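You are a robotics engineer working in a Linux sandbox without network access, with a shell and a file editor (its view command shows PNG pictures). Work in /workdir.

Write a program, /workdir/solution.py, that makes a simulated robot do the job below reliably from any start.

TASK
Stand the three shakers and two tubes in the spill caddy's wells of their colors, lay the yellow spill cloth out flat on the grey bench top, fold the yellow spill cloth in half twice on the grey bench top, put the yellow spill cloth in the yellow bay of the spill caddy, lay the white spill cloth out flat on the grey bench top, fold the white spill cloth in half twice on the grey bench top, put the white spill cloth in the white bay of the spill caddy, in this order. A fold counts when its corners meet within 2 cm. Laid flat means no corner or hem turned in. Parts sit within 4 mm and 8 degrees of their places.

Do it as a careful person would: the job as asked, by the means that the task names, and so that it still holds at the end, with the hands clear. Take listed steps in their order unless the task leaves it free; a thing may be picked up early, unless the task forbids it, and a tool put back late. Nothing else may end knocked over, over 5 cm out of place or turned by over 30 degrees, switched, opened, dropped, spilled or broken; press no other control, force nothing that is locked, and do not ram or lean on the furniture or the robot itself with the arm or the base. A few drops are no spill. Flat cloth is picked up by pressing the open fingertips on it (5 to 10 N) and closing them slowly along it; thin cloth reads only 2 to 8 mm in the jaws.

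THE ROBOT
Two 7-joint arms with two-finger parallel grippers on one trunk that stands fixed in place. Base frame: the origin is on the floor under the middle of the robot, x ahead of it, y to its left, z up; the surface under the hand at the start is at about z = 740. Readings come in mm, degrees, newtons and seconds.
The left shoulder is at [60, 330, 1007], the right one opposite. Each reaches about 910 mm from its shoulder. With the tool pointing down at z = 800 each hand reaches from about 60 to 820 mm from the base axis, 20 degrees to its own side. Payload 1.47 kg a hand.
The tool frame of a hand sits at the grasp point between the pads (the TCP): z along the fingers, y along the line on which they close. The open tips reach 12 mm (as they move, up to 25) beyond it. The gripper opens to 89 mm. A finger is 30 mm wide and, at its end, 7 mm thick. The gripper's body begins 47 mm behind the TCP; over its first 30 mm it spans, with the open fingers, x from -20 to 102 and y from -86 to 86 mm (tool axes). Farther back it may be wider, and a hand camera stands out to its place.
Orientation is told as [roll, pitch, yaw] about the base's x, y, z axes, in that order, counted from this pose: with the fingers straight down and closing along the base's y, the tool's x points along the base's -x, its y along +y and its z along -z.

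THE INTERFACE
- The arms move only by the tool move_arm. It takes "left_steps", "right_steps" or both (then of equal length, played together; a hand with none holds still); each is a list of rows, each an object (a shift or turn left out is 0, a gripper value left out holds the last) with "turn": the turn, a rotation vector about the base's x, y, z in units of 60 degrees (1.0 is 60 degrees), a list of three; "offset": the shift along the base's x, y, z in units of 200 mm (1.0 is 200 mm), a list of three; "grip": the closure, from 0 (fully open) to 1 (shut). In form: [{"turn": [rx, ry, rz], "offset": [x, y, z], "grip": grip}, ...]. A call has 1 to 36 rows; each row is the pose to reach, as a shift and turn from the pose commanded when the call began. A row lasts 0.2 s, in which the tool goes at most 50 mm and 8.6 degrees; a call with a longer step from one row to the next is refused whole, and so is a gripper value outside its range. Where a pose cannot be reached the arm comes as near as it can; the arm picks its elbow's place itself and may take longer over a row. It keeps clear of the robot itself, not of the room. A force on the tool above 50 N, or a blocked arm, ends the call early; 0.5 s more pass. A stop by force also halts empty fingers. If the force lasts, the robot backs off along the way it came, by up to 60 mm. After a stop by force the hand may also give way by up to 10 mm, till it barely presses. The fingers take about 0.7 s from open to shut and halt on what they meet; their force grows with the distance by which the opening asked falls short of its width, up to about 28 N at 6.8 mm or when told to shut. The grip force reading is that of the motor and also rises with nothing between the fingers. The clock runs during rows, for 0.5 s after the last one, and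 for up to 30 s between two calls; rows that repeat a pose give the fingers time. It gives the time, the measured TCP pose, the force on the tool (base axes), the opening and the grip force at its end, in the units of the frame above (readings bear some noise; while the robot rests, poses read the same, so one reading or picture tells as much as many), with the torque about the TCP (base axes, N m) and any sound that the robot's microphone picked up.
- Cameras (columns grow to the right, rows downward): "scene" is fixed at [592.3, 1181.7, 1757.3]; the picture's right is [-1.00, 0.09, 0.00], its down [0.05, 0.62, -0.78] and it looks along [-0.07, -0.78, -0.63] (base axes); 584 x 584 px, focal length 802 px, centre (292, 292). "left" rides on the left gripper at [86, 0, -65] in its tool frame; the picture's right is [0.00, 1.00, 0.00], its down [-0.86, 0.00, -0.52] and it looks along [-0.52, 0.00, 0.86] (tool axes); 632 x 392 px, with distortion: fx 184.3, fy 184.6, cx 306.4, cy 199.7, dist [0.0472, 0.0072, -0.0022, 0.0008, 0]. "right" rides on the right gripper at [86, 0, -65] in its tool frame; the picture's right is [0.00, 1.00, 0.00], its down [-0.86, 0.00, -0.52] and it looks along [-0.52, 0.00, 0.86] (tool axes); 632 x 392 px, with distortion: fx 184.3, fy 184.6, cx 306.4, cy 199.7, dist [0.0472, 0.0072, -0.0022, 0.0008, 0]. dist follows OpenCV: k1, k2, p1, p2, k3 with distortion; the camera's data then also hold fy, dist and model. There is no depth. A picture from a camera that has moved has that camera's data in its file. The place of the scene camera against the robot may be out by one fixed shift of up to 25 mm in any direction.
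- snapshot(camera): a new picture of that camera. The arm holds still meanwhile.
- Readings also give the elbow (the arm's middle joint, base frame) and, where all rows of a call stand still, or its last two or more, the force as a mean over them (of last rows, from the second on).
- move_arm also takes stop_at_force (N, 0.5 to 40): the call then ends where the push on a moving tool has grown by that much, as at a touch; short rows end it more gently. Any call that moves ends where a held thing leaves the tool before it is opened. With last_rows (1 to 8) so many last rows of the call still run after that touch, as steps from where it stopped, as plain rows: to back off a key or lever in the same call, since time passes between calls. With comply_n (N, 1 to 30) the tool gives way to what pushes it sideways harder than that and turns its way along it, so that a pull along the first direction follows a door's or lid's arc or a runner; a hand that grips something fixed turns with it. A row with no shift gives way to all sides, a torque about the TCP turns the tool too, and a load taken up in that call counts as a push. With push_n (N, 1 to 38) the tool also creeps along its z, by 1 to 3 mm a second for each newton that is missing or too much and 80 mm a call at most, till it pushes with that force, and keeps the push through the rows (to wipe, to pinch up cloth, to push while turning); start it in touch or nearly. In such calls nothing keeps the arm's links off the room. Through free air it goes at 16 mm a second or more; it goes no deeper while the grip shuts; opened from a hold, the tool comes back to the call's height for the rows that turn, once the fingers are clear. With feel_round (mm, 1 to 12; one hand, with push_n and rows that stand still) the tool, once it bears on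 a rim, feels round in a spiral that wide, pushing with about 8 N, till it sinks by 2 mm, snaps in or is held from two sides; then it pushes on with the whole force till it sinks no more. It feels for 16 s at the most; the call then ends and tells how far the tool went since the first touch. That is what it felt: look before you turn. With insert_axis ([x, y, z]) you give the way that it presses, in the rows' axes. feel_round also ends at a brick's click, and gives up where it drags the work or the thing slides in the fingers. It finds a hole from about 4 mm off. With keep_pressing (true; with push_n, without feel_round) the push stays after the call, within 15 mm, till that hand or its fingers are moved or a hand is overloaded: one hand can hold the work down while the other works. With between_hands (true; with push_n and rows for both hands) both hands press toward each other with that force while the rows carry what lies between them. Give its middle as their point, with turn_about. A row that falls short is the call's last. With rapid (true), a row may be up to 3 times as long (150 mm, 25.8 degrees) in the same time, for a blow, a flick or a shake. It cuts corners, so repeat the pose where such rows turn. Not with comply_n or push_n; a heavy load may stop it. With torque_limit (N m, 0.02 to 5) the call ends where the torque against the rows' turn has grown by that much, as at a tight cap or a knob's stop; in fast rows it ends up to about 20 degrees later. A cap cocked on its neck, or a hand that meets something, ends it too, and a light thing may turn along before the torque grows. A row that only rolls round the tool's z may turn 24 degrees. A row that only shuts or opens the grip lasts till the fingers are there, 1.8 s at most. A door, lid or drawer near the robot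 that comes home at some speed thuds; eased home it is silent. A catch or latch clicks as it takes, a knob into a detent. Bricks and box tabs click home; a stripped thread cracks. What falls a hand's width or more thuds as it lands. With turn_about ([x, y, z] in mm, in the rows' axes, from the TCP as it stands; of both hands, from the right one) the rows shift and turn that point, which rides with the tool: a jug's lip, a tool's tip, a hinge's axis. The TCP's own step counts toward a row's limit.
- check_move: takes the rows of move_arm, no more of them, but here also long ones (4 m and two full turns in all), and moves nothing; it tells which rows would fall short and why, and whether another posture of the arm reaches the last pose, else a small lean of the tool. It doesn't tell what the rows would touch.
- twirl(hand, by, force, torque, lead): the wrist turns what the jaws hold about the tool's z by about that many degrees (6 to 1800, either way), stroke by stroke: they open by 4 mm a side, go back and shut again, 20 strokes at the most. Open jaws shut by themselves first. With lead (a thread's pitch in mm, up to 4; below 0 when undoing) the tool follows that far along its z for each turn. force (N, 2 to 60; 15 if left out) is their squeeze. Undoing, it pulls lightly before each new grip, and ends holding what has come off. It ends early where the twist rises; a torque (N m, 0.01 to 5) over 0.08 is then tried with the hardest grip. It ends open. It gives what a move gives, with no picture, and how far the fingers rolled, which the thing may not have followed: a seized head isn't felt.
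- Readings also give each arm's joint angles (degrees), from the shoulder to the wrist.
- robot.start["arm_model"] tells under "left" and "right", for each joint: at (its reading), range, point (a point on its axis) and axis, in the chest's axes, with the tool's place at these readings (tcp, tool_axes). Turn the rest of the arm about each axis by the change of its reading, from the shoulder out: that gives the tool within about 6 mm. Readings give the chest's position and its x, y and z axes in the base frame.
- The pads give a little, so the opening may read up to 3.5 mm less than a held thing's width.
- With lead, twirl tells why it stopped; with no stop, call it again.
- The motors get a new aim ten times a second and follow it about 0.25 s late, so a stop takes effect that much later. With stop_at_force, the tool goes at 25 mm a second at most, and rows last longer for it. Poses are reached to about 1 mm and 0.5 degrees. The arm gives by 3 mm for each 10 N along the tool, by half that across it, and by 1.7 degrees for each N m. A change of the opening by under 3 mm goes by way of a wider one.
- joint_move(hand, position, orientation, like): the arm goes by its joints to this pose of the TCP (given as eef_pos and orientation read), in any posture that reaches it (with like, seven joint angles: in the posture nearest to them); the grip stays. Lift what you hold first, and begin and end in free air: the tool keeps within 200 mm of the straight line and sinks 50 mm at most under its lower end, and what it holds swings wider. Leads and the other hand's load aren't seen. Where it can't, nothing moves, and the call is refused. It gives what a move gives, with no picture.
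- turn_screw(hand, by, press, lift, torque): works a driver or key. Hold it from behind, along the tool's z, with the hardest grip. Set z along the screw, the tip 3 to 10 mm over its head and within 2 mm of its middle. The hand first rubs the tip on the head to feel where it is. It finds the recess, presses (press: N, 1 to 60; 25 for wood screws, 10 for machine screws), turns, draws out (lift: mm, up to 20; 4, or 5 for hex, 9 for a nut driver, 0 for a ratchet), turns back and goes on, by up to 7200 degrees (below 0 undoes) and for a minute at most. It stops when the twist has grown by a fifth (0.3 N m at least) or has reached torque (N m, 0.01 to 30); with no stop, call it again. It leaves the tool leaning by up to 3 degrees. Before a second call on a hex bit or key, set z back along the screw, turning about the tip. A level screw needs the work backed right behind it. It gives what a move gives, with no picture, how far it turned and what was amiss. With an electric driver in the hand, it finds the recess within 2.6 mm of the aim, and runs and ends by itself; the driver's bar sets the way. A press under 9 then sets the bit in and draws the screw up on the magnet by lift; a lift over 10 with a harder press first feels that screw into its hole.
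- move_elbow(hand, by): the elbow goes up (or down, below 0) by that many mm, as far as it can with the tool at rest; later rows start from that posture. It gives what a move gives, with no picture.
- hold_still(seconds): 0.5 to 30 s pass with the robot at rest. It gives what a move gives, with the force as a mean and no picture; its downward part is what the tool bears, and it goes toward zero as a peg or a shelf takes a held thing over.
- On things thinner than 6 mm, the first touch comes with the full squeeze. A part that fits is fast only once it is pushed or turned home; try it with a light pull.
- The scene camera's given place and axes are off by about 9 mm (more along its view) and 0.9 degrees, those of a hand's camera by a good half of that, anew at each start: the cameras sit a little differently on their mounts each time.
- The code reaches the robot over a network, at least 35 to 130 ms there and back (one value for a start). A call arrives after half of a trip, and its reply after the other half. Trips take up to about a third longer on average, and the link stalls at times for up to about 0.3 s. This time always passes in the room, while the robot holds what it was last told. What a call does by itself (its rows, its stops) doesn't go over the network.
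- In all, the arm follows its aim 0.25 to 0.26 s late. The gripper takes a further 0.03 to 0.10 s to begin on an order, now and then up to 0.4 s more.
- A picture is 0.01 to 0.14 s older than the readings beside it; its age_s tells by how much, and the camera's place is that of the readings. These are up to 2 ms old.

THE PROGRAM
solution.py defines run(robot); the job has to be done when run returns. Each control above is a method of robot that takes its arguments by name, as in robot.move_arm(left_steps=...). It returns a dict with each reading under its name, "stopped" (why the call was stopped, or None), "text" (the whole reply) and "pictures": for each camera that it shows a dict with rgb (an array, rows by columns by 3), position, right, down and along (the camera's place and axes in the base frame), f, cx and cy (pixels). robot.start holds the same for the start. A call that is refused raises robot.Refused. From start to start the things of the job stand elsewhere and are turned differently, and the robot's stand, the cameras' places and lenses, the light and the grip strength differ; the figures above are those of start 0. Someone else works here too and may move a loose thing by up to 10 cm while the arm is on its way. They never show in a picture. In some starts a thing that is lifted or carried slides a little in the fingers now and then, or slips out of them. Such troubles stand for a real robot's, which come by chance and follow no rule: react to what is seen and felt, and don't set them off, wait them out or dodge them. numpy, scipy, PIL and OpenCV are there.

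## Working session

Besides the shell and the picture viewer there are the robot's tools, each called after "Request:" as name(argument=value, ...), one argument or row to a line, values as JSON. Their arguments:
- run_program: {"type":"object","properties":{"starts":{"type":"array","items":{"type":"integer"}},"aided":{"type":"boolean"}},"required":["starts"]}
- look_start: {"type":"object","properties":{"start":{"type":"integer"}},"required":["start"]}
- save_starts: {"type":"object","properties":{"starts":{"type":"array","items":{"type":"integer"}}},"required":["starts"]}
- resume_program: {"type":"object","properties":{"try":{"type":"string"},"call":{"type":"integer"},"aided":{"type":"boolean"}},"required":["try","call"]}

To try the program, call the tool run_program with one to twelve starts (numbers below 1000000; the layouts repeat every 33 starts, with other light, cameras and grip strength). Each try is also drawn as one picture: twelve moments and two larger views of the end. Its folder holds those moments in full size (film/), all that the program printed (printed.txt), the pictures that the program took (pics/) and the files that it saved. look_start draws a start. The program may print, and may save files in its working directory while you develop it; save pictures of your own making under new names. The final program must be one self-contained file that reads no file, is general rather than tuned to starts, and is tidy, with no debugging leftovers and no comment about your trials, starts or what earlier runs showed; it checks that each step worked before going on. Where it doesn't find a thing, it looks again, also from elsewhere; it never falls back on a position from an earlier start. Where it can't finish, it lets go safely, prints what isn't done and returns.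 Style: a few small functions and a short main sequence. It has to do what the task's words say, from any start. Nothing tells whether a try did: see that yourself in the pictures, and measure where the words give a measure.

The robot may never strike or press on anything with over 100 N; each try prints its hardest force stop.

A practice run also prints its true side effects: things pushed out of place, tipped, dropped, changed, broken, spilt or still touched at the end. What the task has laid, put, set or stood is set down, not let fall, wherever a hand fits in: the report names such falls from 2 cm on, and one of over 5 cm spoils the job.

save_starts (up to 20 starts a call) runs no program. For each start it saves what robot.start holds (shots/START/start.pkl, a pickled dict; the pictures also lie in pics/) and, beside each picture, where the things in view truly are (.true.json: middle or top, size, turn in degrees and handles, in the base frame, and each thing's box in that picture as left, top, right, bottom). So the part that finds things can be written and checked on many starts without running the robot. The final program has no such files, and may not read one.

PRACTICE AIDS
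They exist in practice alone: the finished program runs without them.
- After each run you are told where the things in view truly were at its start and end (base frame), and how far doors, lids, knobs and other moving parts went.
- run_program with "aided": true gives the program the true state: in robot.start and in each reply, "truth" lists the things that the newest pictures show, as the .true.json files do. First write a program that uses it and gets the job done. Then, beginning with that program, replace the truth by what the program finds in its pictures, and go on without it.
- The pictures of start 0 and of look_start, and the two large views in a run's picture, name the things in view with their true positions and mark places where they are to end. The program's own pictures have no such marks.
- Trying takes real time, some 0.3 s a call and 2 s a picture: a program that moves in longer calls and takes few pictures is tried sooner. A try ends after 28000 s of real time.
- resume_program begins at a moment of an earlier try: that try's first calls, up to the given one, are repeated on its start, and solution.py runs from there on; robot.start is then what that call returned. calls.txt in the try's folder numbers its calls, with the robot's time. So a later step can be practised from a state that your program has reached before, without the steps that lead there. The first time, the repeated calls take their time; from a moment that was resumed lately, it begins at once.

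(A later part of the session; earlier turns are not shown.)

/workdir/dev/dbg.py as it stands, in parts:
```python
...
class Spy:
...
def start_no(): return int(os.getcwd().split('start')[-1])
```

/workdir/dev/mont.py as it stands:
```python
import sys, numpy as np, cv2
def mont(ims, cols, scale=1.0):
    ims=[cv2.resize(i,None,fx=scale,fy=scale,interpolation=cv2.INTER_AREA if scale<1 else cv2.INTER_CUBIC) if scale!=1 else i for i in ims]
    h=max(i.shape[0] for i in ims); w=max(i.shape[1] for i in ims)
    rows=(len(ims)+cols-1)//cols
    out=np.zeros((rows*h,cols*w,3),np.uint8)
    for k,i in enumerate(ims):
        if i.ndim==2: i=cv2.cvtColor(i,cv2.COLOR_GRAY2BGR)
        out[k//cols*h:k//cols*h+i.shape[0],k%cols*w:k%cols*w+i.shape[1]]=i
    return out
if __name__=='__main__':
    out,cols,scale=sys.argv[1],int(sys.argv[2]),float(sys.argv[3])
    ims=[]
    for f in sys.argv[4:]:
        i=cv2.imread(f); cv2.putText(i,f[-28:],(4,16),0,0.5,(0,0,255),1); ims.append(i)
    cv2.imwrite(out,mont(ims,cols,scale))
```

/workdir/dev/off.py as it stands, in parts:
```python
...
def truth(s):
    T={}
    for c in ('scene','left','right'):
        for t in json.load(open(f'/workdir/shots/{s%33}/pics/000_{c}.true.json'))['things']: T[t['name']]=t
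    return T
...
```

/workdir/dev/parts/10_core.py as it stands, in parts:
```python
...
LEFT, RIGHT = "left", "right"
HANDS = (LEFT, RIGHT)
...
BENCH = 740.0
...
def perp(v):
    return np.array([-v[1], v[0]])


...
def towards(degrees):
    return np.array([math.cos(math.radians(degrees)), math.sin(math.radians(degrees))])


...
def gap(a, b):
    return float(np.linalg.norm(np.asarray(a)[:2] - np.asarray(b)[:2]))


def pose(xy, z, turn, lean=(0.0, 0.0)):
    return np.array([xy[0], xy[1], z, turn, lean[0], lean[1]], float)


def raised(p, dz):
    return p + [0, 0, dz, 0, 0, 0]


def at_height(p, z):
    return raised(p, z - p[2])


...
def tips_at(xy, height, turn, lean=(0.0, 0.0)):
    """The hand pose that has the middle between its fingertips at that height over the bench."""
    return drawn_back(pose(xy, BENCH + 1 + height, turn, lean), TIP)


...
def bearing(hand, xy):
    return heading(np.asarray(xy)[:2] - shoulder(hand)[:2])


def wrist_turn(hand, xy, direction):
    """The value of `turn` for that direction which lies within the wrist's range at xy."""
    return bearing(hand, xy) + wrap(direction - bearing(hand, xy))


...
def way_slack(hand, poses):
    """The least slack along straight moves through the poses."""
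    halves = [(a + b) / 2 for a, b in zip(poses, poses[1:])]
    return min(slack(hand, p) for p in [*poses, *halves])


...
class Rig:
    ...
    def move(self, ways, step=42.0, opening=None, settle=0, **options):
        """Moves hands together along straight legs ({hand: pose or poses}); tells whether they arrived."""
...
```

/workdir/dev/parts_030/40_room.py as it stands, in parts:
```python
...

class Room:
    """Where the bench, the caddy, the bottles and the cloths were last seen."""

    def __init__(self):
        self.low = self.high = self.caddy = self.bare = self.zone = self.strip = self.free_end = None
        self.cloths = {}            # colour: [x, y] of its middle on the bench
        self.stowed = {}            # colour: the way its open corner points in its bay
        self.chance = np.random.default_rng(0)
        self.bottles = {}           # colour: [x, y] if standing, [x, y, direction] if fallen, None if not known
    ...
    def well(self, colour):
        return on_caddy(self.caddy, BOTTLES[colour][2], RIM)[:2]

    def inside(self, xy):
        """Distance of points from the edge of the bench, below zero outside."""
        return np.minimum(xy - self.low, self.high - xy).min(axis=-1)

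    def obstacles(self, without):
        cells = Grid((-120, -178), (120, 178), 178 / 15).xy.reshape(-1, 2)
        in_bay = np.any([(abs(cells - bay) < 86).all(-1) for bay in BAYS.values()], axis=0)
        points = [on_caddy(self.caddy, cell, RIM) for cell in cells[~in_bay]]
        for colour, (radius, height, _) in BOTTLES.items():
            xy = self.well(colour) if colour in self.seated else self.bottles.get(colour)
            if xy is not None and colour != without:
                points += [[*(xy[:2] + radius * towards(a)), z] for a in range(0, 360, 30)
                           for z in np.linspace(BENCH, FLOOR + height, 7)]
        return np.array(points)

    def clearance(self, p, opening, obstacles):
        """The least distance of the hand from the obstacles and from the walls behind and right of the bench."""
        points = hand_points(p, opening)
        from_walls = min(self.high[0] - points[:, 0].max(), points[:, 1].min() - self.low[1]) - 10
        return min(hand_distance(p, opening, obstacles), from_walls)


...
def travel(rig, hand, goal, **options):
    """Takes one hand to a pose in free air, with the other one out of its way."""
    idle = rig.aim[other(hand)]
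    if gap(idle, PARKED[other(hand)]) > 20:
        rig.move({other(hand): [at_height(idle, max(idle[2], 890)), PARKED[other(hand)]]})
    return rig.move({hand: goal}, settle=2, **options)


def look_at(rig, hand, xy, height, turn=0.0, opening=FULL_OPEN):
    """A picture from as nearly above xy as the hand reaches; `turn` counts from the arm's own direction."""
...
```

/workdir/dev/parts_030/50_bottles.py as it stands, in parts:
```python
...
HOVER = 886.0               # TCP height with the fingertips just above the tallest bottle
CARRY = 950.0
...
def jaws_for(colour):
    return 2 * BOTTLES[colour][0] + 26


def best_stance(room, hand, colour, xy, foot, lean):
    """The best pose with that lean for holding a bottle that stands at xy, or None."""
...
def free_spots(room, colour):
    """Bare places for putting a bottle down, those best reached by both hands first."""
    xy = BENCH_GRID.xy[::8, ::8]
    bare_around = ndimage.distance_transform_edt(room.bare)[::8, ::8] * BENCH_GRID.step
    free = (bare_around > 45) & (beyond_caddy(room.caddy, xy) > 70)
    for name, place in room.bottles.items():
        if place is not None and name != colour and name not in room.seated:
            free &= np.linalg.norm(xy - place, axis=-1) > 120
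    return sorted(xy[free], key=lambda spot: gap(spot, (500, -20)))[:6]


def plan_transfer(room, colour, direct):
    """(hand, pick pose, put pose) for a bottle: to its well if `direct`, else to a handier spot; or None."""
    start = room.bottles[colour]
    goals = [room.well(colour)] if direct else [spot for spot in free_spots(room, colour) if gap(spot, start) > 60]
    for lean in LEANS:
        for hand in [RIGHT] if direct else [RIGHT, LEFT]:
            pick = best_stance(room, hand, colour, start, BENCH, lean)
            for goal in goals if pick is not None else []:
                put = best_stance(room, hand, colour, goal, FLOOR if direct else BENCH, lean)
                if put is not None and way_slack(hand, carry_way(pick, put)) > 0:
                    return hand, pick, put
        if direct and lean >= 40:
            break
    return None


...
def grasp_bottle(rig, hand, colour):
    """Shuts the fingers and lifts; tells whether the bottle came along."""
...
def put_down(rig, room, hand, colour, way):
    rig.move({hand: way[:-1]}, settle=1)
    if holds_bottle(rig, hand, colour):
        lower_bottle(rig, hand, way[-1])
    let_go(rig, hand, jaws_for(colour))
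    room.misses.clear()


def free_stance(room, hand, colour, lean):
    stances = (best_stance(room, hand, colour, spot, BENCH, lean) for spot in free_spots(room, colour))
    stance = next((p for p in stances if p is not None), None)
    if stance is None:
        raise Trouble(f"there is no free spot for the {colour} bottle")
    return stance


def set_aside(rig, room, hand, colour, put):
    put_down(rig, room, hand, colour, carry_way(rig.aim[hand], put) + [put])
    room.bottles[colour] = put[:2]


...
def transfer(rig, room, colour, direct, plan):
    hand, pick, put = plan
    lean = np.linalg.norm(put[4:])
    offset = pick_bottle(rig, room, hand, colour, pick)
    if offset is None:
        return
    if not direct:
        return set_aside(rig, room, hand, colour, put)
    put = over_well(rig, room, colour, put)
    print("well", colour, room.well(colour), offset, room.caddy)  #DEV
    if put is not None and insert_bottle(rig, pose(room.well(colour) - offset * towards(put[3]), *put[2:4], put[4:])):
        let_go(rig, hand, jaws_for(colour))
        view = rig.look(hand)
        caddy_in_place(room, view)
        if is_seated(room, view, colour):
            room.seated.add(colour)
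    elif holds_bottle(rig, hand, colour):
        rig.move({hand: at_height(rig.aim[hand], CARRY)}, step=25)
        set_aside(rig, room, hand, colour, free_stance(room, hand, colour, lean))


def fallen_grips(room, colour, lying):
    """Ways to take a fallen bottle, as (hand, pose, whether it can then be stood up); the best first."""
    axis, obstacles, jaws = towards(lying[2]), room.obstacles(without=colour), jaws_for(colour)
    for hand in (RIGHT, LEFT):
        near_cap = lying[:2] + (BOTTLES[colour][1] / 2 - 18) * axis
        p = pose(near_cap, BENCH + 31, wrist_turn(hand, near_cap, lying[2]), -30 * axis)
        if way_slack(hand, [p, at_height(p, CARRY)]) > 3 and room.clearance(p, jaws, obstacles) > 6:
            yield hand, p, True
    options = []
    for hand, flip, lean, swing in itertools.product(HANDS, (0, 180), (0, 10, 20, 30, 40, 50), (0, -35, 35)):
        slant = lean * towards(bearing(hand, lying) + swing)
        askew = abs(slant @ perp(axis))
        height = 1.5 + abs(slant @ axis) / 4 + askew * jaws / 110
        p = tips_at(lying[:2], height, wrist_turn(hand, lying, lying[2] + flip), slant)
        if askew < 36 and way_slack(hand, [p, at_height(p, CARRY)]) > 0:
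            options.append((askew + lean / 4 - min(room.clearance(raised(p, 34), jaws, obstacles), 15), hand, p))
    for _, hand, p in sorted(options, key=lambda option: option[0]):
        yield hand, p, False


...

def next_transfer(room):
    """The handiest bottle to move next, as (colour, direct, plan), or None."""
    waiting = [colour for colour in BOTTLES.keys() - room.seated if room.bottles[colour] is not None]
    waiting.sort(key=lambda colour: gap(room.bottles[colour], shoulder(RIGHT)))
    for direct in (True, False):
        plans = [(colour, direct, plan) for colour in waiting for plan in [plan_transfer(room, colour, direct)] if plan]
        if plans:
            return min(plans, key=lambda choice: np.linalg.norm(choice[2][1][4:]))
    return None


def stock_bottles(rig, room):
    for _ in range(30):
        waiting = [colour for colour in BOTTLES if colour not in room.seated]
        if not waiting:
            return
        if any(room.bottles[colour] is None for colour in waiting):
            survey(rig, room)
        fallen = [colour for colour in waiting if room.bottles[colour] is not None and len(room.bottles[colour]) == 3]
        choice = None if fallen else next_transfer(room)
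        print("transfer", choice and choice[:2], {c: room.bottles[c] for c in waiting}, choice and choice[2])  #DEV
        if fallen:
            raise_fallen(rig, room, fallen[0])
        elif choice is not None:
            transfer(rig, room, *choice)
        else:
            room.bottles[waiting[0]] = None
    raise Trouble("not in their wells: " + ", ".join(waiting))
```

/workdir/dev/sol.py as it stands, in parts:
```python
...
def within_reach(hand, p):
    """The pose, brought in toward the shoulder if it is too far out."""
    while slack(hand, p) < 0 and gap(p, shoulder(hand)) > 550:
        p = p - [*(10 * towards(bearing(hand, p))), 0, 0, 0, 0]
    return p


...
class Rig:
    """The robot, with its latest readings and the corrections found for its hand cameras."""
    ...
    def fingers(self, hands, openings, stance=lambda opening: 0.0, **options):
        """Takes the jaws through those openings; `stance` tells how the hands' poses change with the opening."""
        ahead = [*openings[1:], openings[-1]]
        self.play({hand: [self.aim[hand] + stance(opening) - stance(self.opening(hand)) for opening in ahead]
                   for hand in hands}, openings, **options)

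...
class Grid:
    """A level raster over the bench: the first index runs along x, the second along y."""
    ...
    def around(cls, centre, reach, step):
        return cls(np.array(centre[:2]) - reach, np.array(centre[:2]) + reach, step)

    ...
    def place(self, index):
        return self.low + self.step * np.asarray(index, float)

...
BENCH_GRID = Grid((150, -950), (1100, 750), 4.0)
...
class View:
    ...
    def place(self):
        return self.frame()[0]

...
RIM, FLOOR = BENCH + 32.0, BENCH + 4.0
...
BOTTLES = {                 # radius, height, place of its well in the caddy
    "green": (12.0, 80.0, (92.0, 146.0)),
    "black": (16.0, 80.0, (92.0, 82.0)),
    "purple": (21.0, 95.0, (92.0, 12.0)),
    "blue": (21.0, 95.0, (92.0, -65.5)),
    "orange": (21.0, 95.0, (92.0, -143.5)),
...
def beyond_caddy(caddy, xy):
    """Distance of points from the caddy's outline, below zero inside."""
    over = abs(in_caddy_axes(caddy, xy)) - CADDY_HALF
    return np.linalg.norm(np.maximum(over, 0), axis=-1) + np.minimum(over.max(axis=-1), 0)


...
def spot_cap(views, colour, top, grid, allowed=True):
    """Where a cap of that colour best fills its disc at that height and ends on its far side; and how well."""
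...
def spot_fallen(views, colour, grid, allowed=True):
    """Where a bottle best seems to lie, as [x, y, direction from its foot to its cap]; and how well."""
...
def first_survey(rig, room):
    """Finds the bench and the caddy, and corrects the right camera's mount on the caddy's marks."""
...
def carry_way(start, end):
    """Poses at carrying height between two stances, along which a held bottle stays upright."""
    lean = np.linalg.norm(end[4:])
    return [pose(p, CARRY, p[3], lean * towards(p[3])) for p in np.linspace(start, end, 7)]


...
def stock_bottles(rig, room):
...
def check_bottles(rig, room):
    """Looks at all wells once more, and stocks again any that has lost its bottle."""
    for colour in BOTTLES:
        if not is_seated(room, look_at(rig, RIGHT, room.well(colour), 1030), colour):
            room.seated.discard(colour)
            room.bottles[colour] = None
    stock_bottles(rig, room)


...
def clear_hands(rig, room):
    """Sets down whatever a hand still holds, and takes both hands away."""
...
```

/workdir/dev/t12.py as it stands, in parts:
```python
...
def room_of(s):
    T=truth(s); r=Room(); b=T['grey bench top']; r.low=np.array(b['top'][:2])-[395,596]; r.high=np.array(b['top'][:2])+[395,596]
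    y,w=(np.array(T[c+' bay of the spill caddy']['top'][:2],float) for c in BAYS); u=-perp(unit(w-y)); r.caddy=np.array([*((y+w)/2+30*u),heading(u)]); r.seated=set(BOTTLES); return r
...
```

```bash
cd /workdir && python3 - <<'E'
p='dev/parts/50_bottles.py'; s=open(p).read()
s=s.replace("    return sorted(xy[free], key=lambda spot: gap(spot, (500, -20)))[:6]","    return sorted(xy[free], key=lambda spot: gap(spot, (500, -20)))")
s=s.replace("    goals = [room.well(colour)] if direct else [spot for spot in free_spots(room, colour) if gap(spot, start) > 60]",
"    goals = [room.well(colour)] if direct else [spot for spot in free_spots(room, colour)[:6] if gap(spot, start) > 60]")
old=s[s.index('def free_stance('):s.index('def set_aside(')]
s=s.replace(old,'''def free_stance(room, hand, colour, lean):
    """A pose with that lean for standing the bottle on a free spot, or None."""
    stances = (best_stance(room, hand, colour, spot, BENCH, lean) for spot in free_spots(room, colour)[:40])
    return next((p for p in stances if p is not None), None)


''')
s=s.replace('''        set_aside(rig, room, hand, colour, free_stance(room, hand, colour, lean))''','''        aside = free_stance(room, hand, colour, lean)
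        set_aside(rig, room, hand, colour, pick if aside is None else aside)''')
old=s[s.index('def fallen_grips('):s.index('def next_transfer(')]
s=s.replace(old,'''def slanted_grip(hand, colour, lying):
    """The pose in which a hand takes a fallen bottle so that it can stand it up."""
    axis = towards(lying[2])
    near_cap = lying[:2] + (BOTTLES[colour][1] / 2 - 18) * axis
    return pose(near_cap, BENCH + 31, wrist_turn(hand, near_cap, lying[2]), -30 * axis)


def leeway(room, obstacles, hand, colour, p):
    """The least of the reach and the room that a hand has to spare when it comes down to that pose."""
    reach = way_slack(hand, [p, at_height(p, CARRY)]) - 3
    return reach if reach < 0 else min(reach, room.clearance(p, jaws_for(colour), obstacles) - 6)


def middle_grip(room, obstacles, colour, lying):
    """The best way to take a fallen bottle by its middle, as (hand, pose), or None."""
    axis, jaws, options = towards(lying[2]), jaws_for(colour), []
    for hand, flip, lean, swing in itertools.product(HANDS, (0, 180), (0, 10, 20, 30, 40, 50), (0, -35, 35)):
        slant = lean * towards(bearing(hand, lying) + swing)
        askew = abs(slant @ perp(axis))
        height = 1.5 + abs(slant @ axis) / 4 + askew * jaws / 110
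        p = tips_at(lying[:2], height, wrist_turn(hand, lying, lying[2] + flip), slant)
        if askew < 36 and way_slack(hand, [p, at_height(p, CARRY)]) > 0:
            options.append((askew + lean / 4 - min(room.clearance(raised(p, 34), jaws, obstacles), 15), hand, p))
    return min(options, key=lambda option: option[0])[1:] if options else None


def plan_raising(room, colour, lying):
    """(hand, pick pose, put pose) for standing a fallen bottle up, or else for laying it so that this can be done."""
    obstacles = room.obstacles(without=colour)
    stances = {hand: p for hand in (RIGHT, LEFT) for p in [free_stance(room, hand, colour, 60)] if p is not None}
    for hand, put in stances.items():
        if leeway(room, obstacles, hand, colour, slanted_grip(hand, colour, lying)) > 0:
            return hand, slanted_grip(hand, colour, lying), put
    grip, options = middle_grip(room, obstacles, colour, lying), []
    if grip is None or not stances:
        return None
    hand, pick = grip
    for spot, angle in itertools.product(free_spots(room, colour)[:24:2], range(-180, 180, 30)):
        lean = pick[4] * towards(angle) + pick[5] * perp(towards(angle))
        put = pose(spot, pick[2] + 3, wrist_turn(hand, spot, pick[3] + angle), lean)
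        if leeway(room, obstacles, hand, colour, raised(put, 12)) > 0:
            laid = np.array([*spot, lying[2] + angle])
            ease = max(leeway(room, obstacles, name, colour, slanted_grip(name, colour, laid)) for name in stances)
            options.append((min(ease, 35) - abs(put[3] - pick[3]) / 30 + 4 * room.chance.random(), put))
    return (hand, pick, max(options, key=lambda option: option[0])[1]) if options else None


def raise_fallen(rig, room, colour):
    """Stands a fallen bottle on a free spot, or first lays it there if the slanted hand cannot get at it."""
    rough, room.bottles[colour] = room.bottles[colour], None
    views = [look_at(rig, RIGHT if rough[1] < 150 else LEFT, rough[:2] + shift, 1030)
             for shift in ((0, 45), (-30, -45))]
    grid = Grid.around(rough, 160, 2.0)
    standing, fit = spot_cap(views, colour, BENCH + BOTTLES[colour][1], grid, room.inside(grid.xy) > 10)
    if fit > 0.55:
        room.bottles[colour] = standing
        return
    lying, fit = spot_fallen(views, colour, grid, room.inside(grid.xy) > 10)
    print("fallen", colour, lying, fit)  #DEV
    if fit < 0.55:
        return room.misses.append((colour, rough))
    plan = plan_raising(room, colour, lying)
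    print("raising", plan)  #DEV
    if plan is None:
        return
    hand, pick, put = plan
    travel(rig, hand, [at_height(pick, CARRY), at_height(pick, HOVER)], opening=jaws_for(colour))
    if not rig.move({hand: pick}, step=12, stop_at_force=5):
        rig.move({hand: raised(rig.aim[hand], 3)})
    if grasp_bottle(rig, hand, colour):
        put_down(rig, room, hand, colour, [pose(put, CARRY, put[3]), at_height(put, CARRY), put])


''')
s=s.replace('''    waiting = [colour for colour in BOTTLES.keys() - room.seated if room.bottles[colour] is not None]
    waiting.sort(''','''    waiting = [colour for colour in BOTTLES.keys() - room.seated if np.size(room.bottles[colour]) == 2]
    waiting.sort(''')
s=s.replace('''    for _ in range(30):
        waiting = [colour for colour in BOTTLES if colour not in room.seated]''','''    """Moves the bottles to their wells. Fallen ones come first, but the others get a turn too, which makes room."""
    for attempt in range(45):
        waiting = [colour for colour in BOTTLES if colour not in room.seated]''')
s=s.replace('''        fallen = [colour for colour in waiting if room.bottles[colour] is not None and len(room.bottles[colour]) == 3]
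        choice = None if fallen else next_transfer(room)
''','''        fallen = [colour for colour in waiting if np.size(room.bottles[colour]) == 3]
        choice = None if fallen and attempt % 3 else next_transfer(room)
''')
s=s.replace('''        if fallen:
            raise_fallen(rig, room, fallen[0])
        elif choice is not None:
            transfer(rig, room, *choice)
''','''        if choice is not None:
            transfer(rig, room, *choice)
        elif fallen:
            raise_fallen(rig, room, fallen[attempt % len(fallen)])
''')
s=s.replace("            free &= np.linalg.norm(xy - place, axis=-1) > 120","            free &= np.linalg.norm(xy - place[:2], axis=-1) > 120")
open(p,'w').write(s)
p='dev/parts/40_room.py'; s=open(p).read()
old=s[s.index("            if xy is not None and colour != without:"):s.index("        return np.array(points)")]
s=s.replace(old,'''            if xy is not None and colour != without:
                points += bottle_points(colour, xy)
''').replace("        for colour, (radius, height, _) in BOTTLES.items():\n            xy = self.well","        for colour in BOTTLES:\n            xy = self.well")
s=s.replace('''class Room:''','''def bottle_points(colour, place):
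    """Points all over a bottle that stands at [x, y] or lies at [x, y, direction]."""
    radius, height, _ = BOTTLES[colour]
    rings = itertools.product((radius * towards(a) for a in range(0, 360, 30)), np.linspace(0, 1, 7))
    if len(place) == 2:
        return [[*(place + ring), BENCH + share * (FLOOR + height - BENCH)] for ring, share in rings]
    axis = towards(place[2])
    return [[*(place[:2] + (share - 0.5) * height * axis + ring[0] * perp(axis)), BENCH + radius + ring[1]]
            for ring, share in rings]


class Room:''')
open(p,'w').write(s)
E
sh dev/final.sh; cat > dev/t32.py <<'E'
from off import *
from t12 import room_of
import time
def one(s):
    T=truth(s); out=[]; rng=np.random.default_rng(s)
    for trial in range(6):
        r=room_of(s); r.seated=set(); xy=BENCH_GRID.xy; r.bare=(r.inside(xy)>0)&(beyond_caddy(r.caddy,xy)>0)
        for n,t in T.items():
            if 'cloth' in n: r.bare&=np.linalg.norm(xy-t['middle'][:2],axis=-1)>95
            c=n.split()[0]
            if c in BOTTLES and ('shaker' in n or 'tube' in n): r.bottles[c]=np.array(t['middle'][:2],float); r.bare&=np.linalg.norm(xy-r.bottles[c],axis=-1)>30
        order=list(rng.permutation(list(BOTTLES))); k=0 if trial<3 else rng.integers(1,5); r.seated=set(order[:k]); c=order[k]
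        for _ in range(99):
            p=r.bottles[c]+rng.random()*(r.well(c)-r.bottles[c])+rng.normal(0,55,2)
            if all(gap(p,r.well(n) if n in r.seated else r.bottles[n])>70 for n in BOTTLES if n!=c) and beyond_caddy(r.caddy,p)>30: break
        lying=np.array([*p,rng.uniform(0,360)]); r.bottles[c]=None; log=''
        for it in range(5):
            t=time.process_time(); plan=plan_raising(r,c,lying); t=time.process_time()-t
            if plan is None: log+='N'; break
            hand,pick,put=plan
            sl=way_slack(hand,[at_height(pick,CARRY),*np.linspace(at_height(pick,CARRY),pose(put,CARRY,put[3]),5),*np.linspace(pose(put,CARRY,put[3]),at_height(put,CARRY),5),put])
            log+=hand[0]+(f'({sl:.0f})' if sl<-3 else '')+(f'[{t:.0f}s]' if t>4 else '')
            if abs(np.linalg.norm(put[4:])-60)<1e-6: log+='S'; break
            lying=np.array([*(put[:2]+rng.normal(0,6,2)),lying[2]+put[3]-pick[3]+rng.normal(0,6)])
        out.append(log)
    return f'{s} '+' '.join(out)
from multiprocessing import Pool
with Pool(8) as p: print(' | '.join(p.map(one,range(33))))
E
cd dev && time python3 t32.py
```

```text
unused globals []
lines 1978 longest 120multiprocessing.pool.RemoteTraceback: 
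"""
Traceback (most recent call last):
  File "/workdir/dev/t32.py", line 11, in one
    if c in BOTTLES and ('shaker' in n or 'tube' in n): r.bottles[c]=np.array(t['middle'][:2],float); r.bare&=np.linalg.norm(xy-r.bottles[c],axis=-1)>30
                                                                              ~^^^^^^^^^^
KeyError: 'middle'
"""

The above exception was the direct cause of the following exception:

Traceback (most recent call last):
  File "/workdir/dev/t32.py", line 28, in <module>
    with Pool(8) as p: print(' | '.join(p.map(one,range(33))))
                                        ~~~~~^^^^^^^^^^^^^^^
KeyError: 'middle'

real	0m1.063s
user	0m0.901s
sys	0m0.267s
```

```bash
cd /workdir/dev && python3 -c "
from off import *
T=truth(28)
for n,t in T.items(): print(n,{k:v for k,v in t.items() if k not in('name','box')})
" | cut -c1-170 | head -12
```

```text
spill caddy {'centre': [628.0, -210.0, 756.0], 'size': [248.0, 364.0, 32.0], 'yaw': 97.0, 'tilt': 0, 'foot_top_z': [740.0, 772.0]}
orange acid neutralizer shaker {'centre': [481.0, 122.0, 787.0], 'size': [42.0, 42.0, 95.0], 'yaw': 15.0, 'tilt': 0, 'foot_top_z': [740.0, 835.0]}
blue base neutralizer shaker {'centre': [580.0, 99.0, 787.0], 'size': [42.0, 42.0, 95.0], 'yaw': -103.0, 'tilt': 0, 'foot_top_z': [740.0, 835.0]}
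purple absorbent shaker {'centre': [742.0, 66.0, 787.0], 'size': [42.0, 42.0, 95.0], 'yaw': -162.0, 'tilt': 0, 'foot_top_z': [740.0, 835.0]}
black waste bag tube {'centre': [592.0, 248.0, 780.0], 'size': [32.0, 32.0, 80.0], 'yaw': 46.0, 'tilt': 0, 'foot_top_z': [740.0, 820.0]}
green test strip tube {'centre': [679.0, 136.0, 780.0], 'size': [24.0, 24.0, 80.0], 'yaw': -180.0, 'tilt': 0, 'foot_top_z': [740.0, 820.0]}
yellow spill cloth {'centre': [726.0, 347.0, 759.0], 'corners': [[620.0, 342.0, 743.0], [779.0, 224.0, 743.0], [784.0, 343.0, 743.0], [713.0, 452.0, 755.0]], 'top_z': 807
grey bench top {'top': [599.0, -98.0, 740.0], 'size': [1192.0, 790.0], 'yaw': -90.0}
yellow bay of the spill caddy {'top': [721.0, -228.0, 744.0], 'size': [180.0, 176.0], 'yaw': 97.0}
white spill cloth {'centre': [576.0, 438.0, 758.0], 'corners': [[451.0, 500.0, 743.0], [537.0, 363.0, 759.0], [670.0, 450.0, 747.0], [691.0, 506.0, 743.0]], 'top_z': 797.
white bay of the spill caddy {'top': [543.0, -251.0, 744.0], 'size': [180.0, 176.0], 'yaw': 97.0}
```

```bash
cd /workdir/dev && sed -i "s/t\['middle'\]/t['centre']/g; s/if 'cloth' in n:/if 'spill cloth' in n:/" t32.py && time python3 t32.py
```

```text
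0 rr(-12)S lS llS rrS rlS lS | 1 rrS rrS rrS rrS rS rrS | 2 lS llS llS rlS lS llS | 3 llS rS rlS rrS rlS lrS | 4 rlS rlS lrS rS rS rS | 5 lrS lrS llS lS rrS rS | 6 lrS rlS rrS rlS rlS rrS | 7 rlS lrS rlS rS rrS rlS | 8 llS rlS lr(-14)S llS llS rS | 9 rrS lrS rrS llS lS rS | 10 rrS rlS rS rrS rlS rlS | 11 llS llS rrS r(-20)S rS lrS | 12 rlS rrS rrS rrS rrS lS | 13 llS rS lrS lrS rlS lr(-24)S | 14 rlS rS rS rS rrS lrS | 15 rS rrS lrS lrS r(-18)S r(-18)S | 16 llS rrS rrS llS rlS llS | 17 rlS rlS rrS rlS lrS lrS | 18 rrS llS rS lrS lrS ll(-9)S | 19 rrS llS lS rlS llS lS | 20 rlS rS rS rlS rS rS | 21 rrS rrS rlS rlS r(-4)lS rlS | 22 lrS llS rS llS lS rS | 23 rlS rrS rrS rS rlS rrS | 24 llS lS llS rS l(-22)rS rS | 25 rS rrS rS lrS rlS rS | 26 llS rrS llS rS lr(-21)S rr(-21)S | 27 llS rrS lrS rrS rS rrS | 28 lr(-18)S lr(-18)S lr(-18)S llS lrS l(-7)S | 29 rS llS lrS llS llS rrS | 30 lrS llS rrS lrS l(-83)rS rrS | 31 lrS rlS lrS lrS rS ll(-21)S | 32 rlS rrS rS rlS rrS rlS
real	0m43.625s
user	1m21.105s
sys	0m2.275s
```

```bash
cd /workdir/dev && sed -i "s/            log+=hand\[0\]+/            if sl<-8: print(s,hand,pick.round(),put.round(),[round(slack(hand,p)) for p in [*np.linspace(at_height(pick,CARRY),pose(put,CARRY,put[3]),5),*np.linspace(pose(put,CARRY,put[3]),at_height(put,CARRY),5)[1:]]],'direct',round(way_slack(hand,list(np.linspace(at_height(pick,CARRY),at_height(put,CARRY),5)))))\n            log+=hand[0]+/" t32.py && python3 t32.py | head -16 | cut -c1-170
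```

```text
8 right [347. -94. 771. 136.  22. -21.] [534. -54. 805.  45.  42.  43.] [115, 134, 157, 181, 137, 188, 150, -14, 89] direct 89
18 left [ 361.   -8.  771. -116.   13.   27.] [470. -54. 805. -28.  53. -28.] [137, 149, 151, 139, 124, 188, 151, -9, 88] direct 10
15 right [491. -86. 771.  20. -28. -10.] [502. -22. 820.  20.  56.  20.] [61, 81, 102, 123, 146, 188, 149, -18, 89] direct 13
15 right [403. -27. 771. 110.  10. -28.] [502. -22. 820.  20.  56.  20.] [136, 148, 161, 155, 146, 188, 149, -18, 89] direct 5
11 right [621.  36. 771. 169.  29.  -6.] [470.  10. 820.  25.  55.  25.] [100, 121, 132, 142, 151, 188, 149, -20, 89] direct 2
26 right [440.  58. 771. -87.  -2.  30.] [502. -54. 805.  17.  57.  18.] [105, 135, 160, 177, 162, 188, 148, -21, 88] direct 39
26 right [382. -21. 771.  87.  -1. -30.] [502. -54. 820.  17.  57.  18.] [136, 147, 155, 160, 162, 188, 148, -21, 88] direct 2
13 right [336. -36. 771. 101.   6. -29.] [406. -22. 805.  27.  54.  27.] [150, 159, 171, 186, 204, 187, 141, -24, 77] direct 3
28 right [299. -42. 771. 121.  15. -26.] [502. -22. 805.  20.  56.  20.] [136, 145, 161, 181, 146, 188, 149, -18, 89] direct -8
28 right [290. -37. 771. 138.  22. -20.] [502. -22. 805.  20.  56.  20.] [123, 137, 157, 181, 146, 188, 149, -18, 89] direct -12
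28 right [343.  48. 771. -70. -10.  28.] [502. -22. 805.  20.  56.  20.] [102, 131, 157, 176, 146, 188, 149, -18, 89] direct 66
0 right [432.  70. 771.  -7. -30.   4.] [470.  42. 820.  27.  53.  27.] [60, 76, 94, 112, 132, 188, 150, -12, 89] direct 29
24 left [749.  -2. 775.  95.  10. -18.] [310. -54. 778.  95.  10. -18.] [2, 75, 68, 46, 21, 22, 23, 24, 26] direct 2
30 left [ 473. -206.  771. -196.   19.   -6.] [ 374.  106.  774. -196.   19.   -6.] [60, 50, 37, 22, 5, 9, 13, 19, 26] direct 26
31 left [ 360.  -94.  771. -123.   16.   25.] [438. -22. 805. -28.  53. -28.] [110, 130, 147, 159, 166, 187, 148, -21, 88] direct 1
0 rr(-12)S lS llS rrS rlS lS | 1 rrS rrS rrS rrS rS rrS | 2 lS llS llS rlS lS llS | 3 llS rS rlS rrS rlS lrS | 4 rlS rlS lrS rS rS rS | 5 lrS lrS llS lS rrS rS | 6 lrS rl
```

```bash
cd /workdir && cat > dev/wrap_drop.py <<'E'
import sys; sys.path.insert(0,'/workdir/dev')
import sol, devx2
from dbg import *
from sol import *
END=0
def run(robot):
    np.set_printoptions(precision=1,suppress=True,linewidth=250)
    s=Spy(robot); s.stop=END; n=start_no(); rng=np.random.default_rng(n); real=sol.over_well; k=[0]; when=[] if n==490 else [int(rng.integers(0,2)),int(rng.integers(3,5))]
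    def over_well(rig,room,colour,put):
        k[0]+=1
        if k[0]-1 not in when: return real(rig,room,colour,put)
        p=carry_way(rig.aim[RIGHT],put)[rng.integers(1,6)]; p[4:]+=22*towards(rng.uniform(0,360)); p=within_reach(RIGHT,p)
        rig.move({RIGHT:p},settle=1); print('FORCED DROP',colour,p); rig.fingers([RIGHT],[70,70,70,70]); return None
    sol.over_well=over_well
    rig,room=Rig(s),Room()
    try:
        first_survey(rig,room); stock_bottles(rig,room); check_bottles(rig,room); print('ALL DONE'); clear_hands(rig,room)
    except Exception: print(traceback.format_exc()[-400:])
E
cp dev/wrap_drop.py solution.py && sed -i "s/^END=.*/END=$(( $(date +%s) + 900 ))/" solution.py
```

```text
(no output)
```

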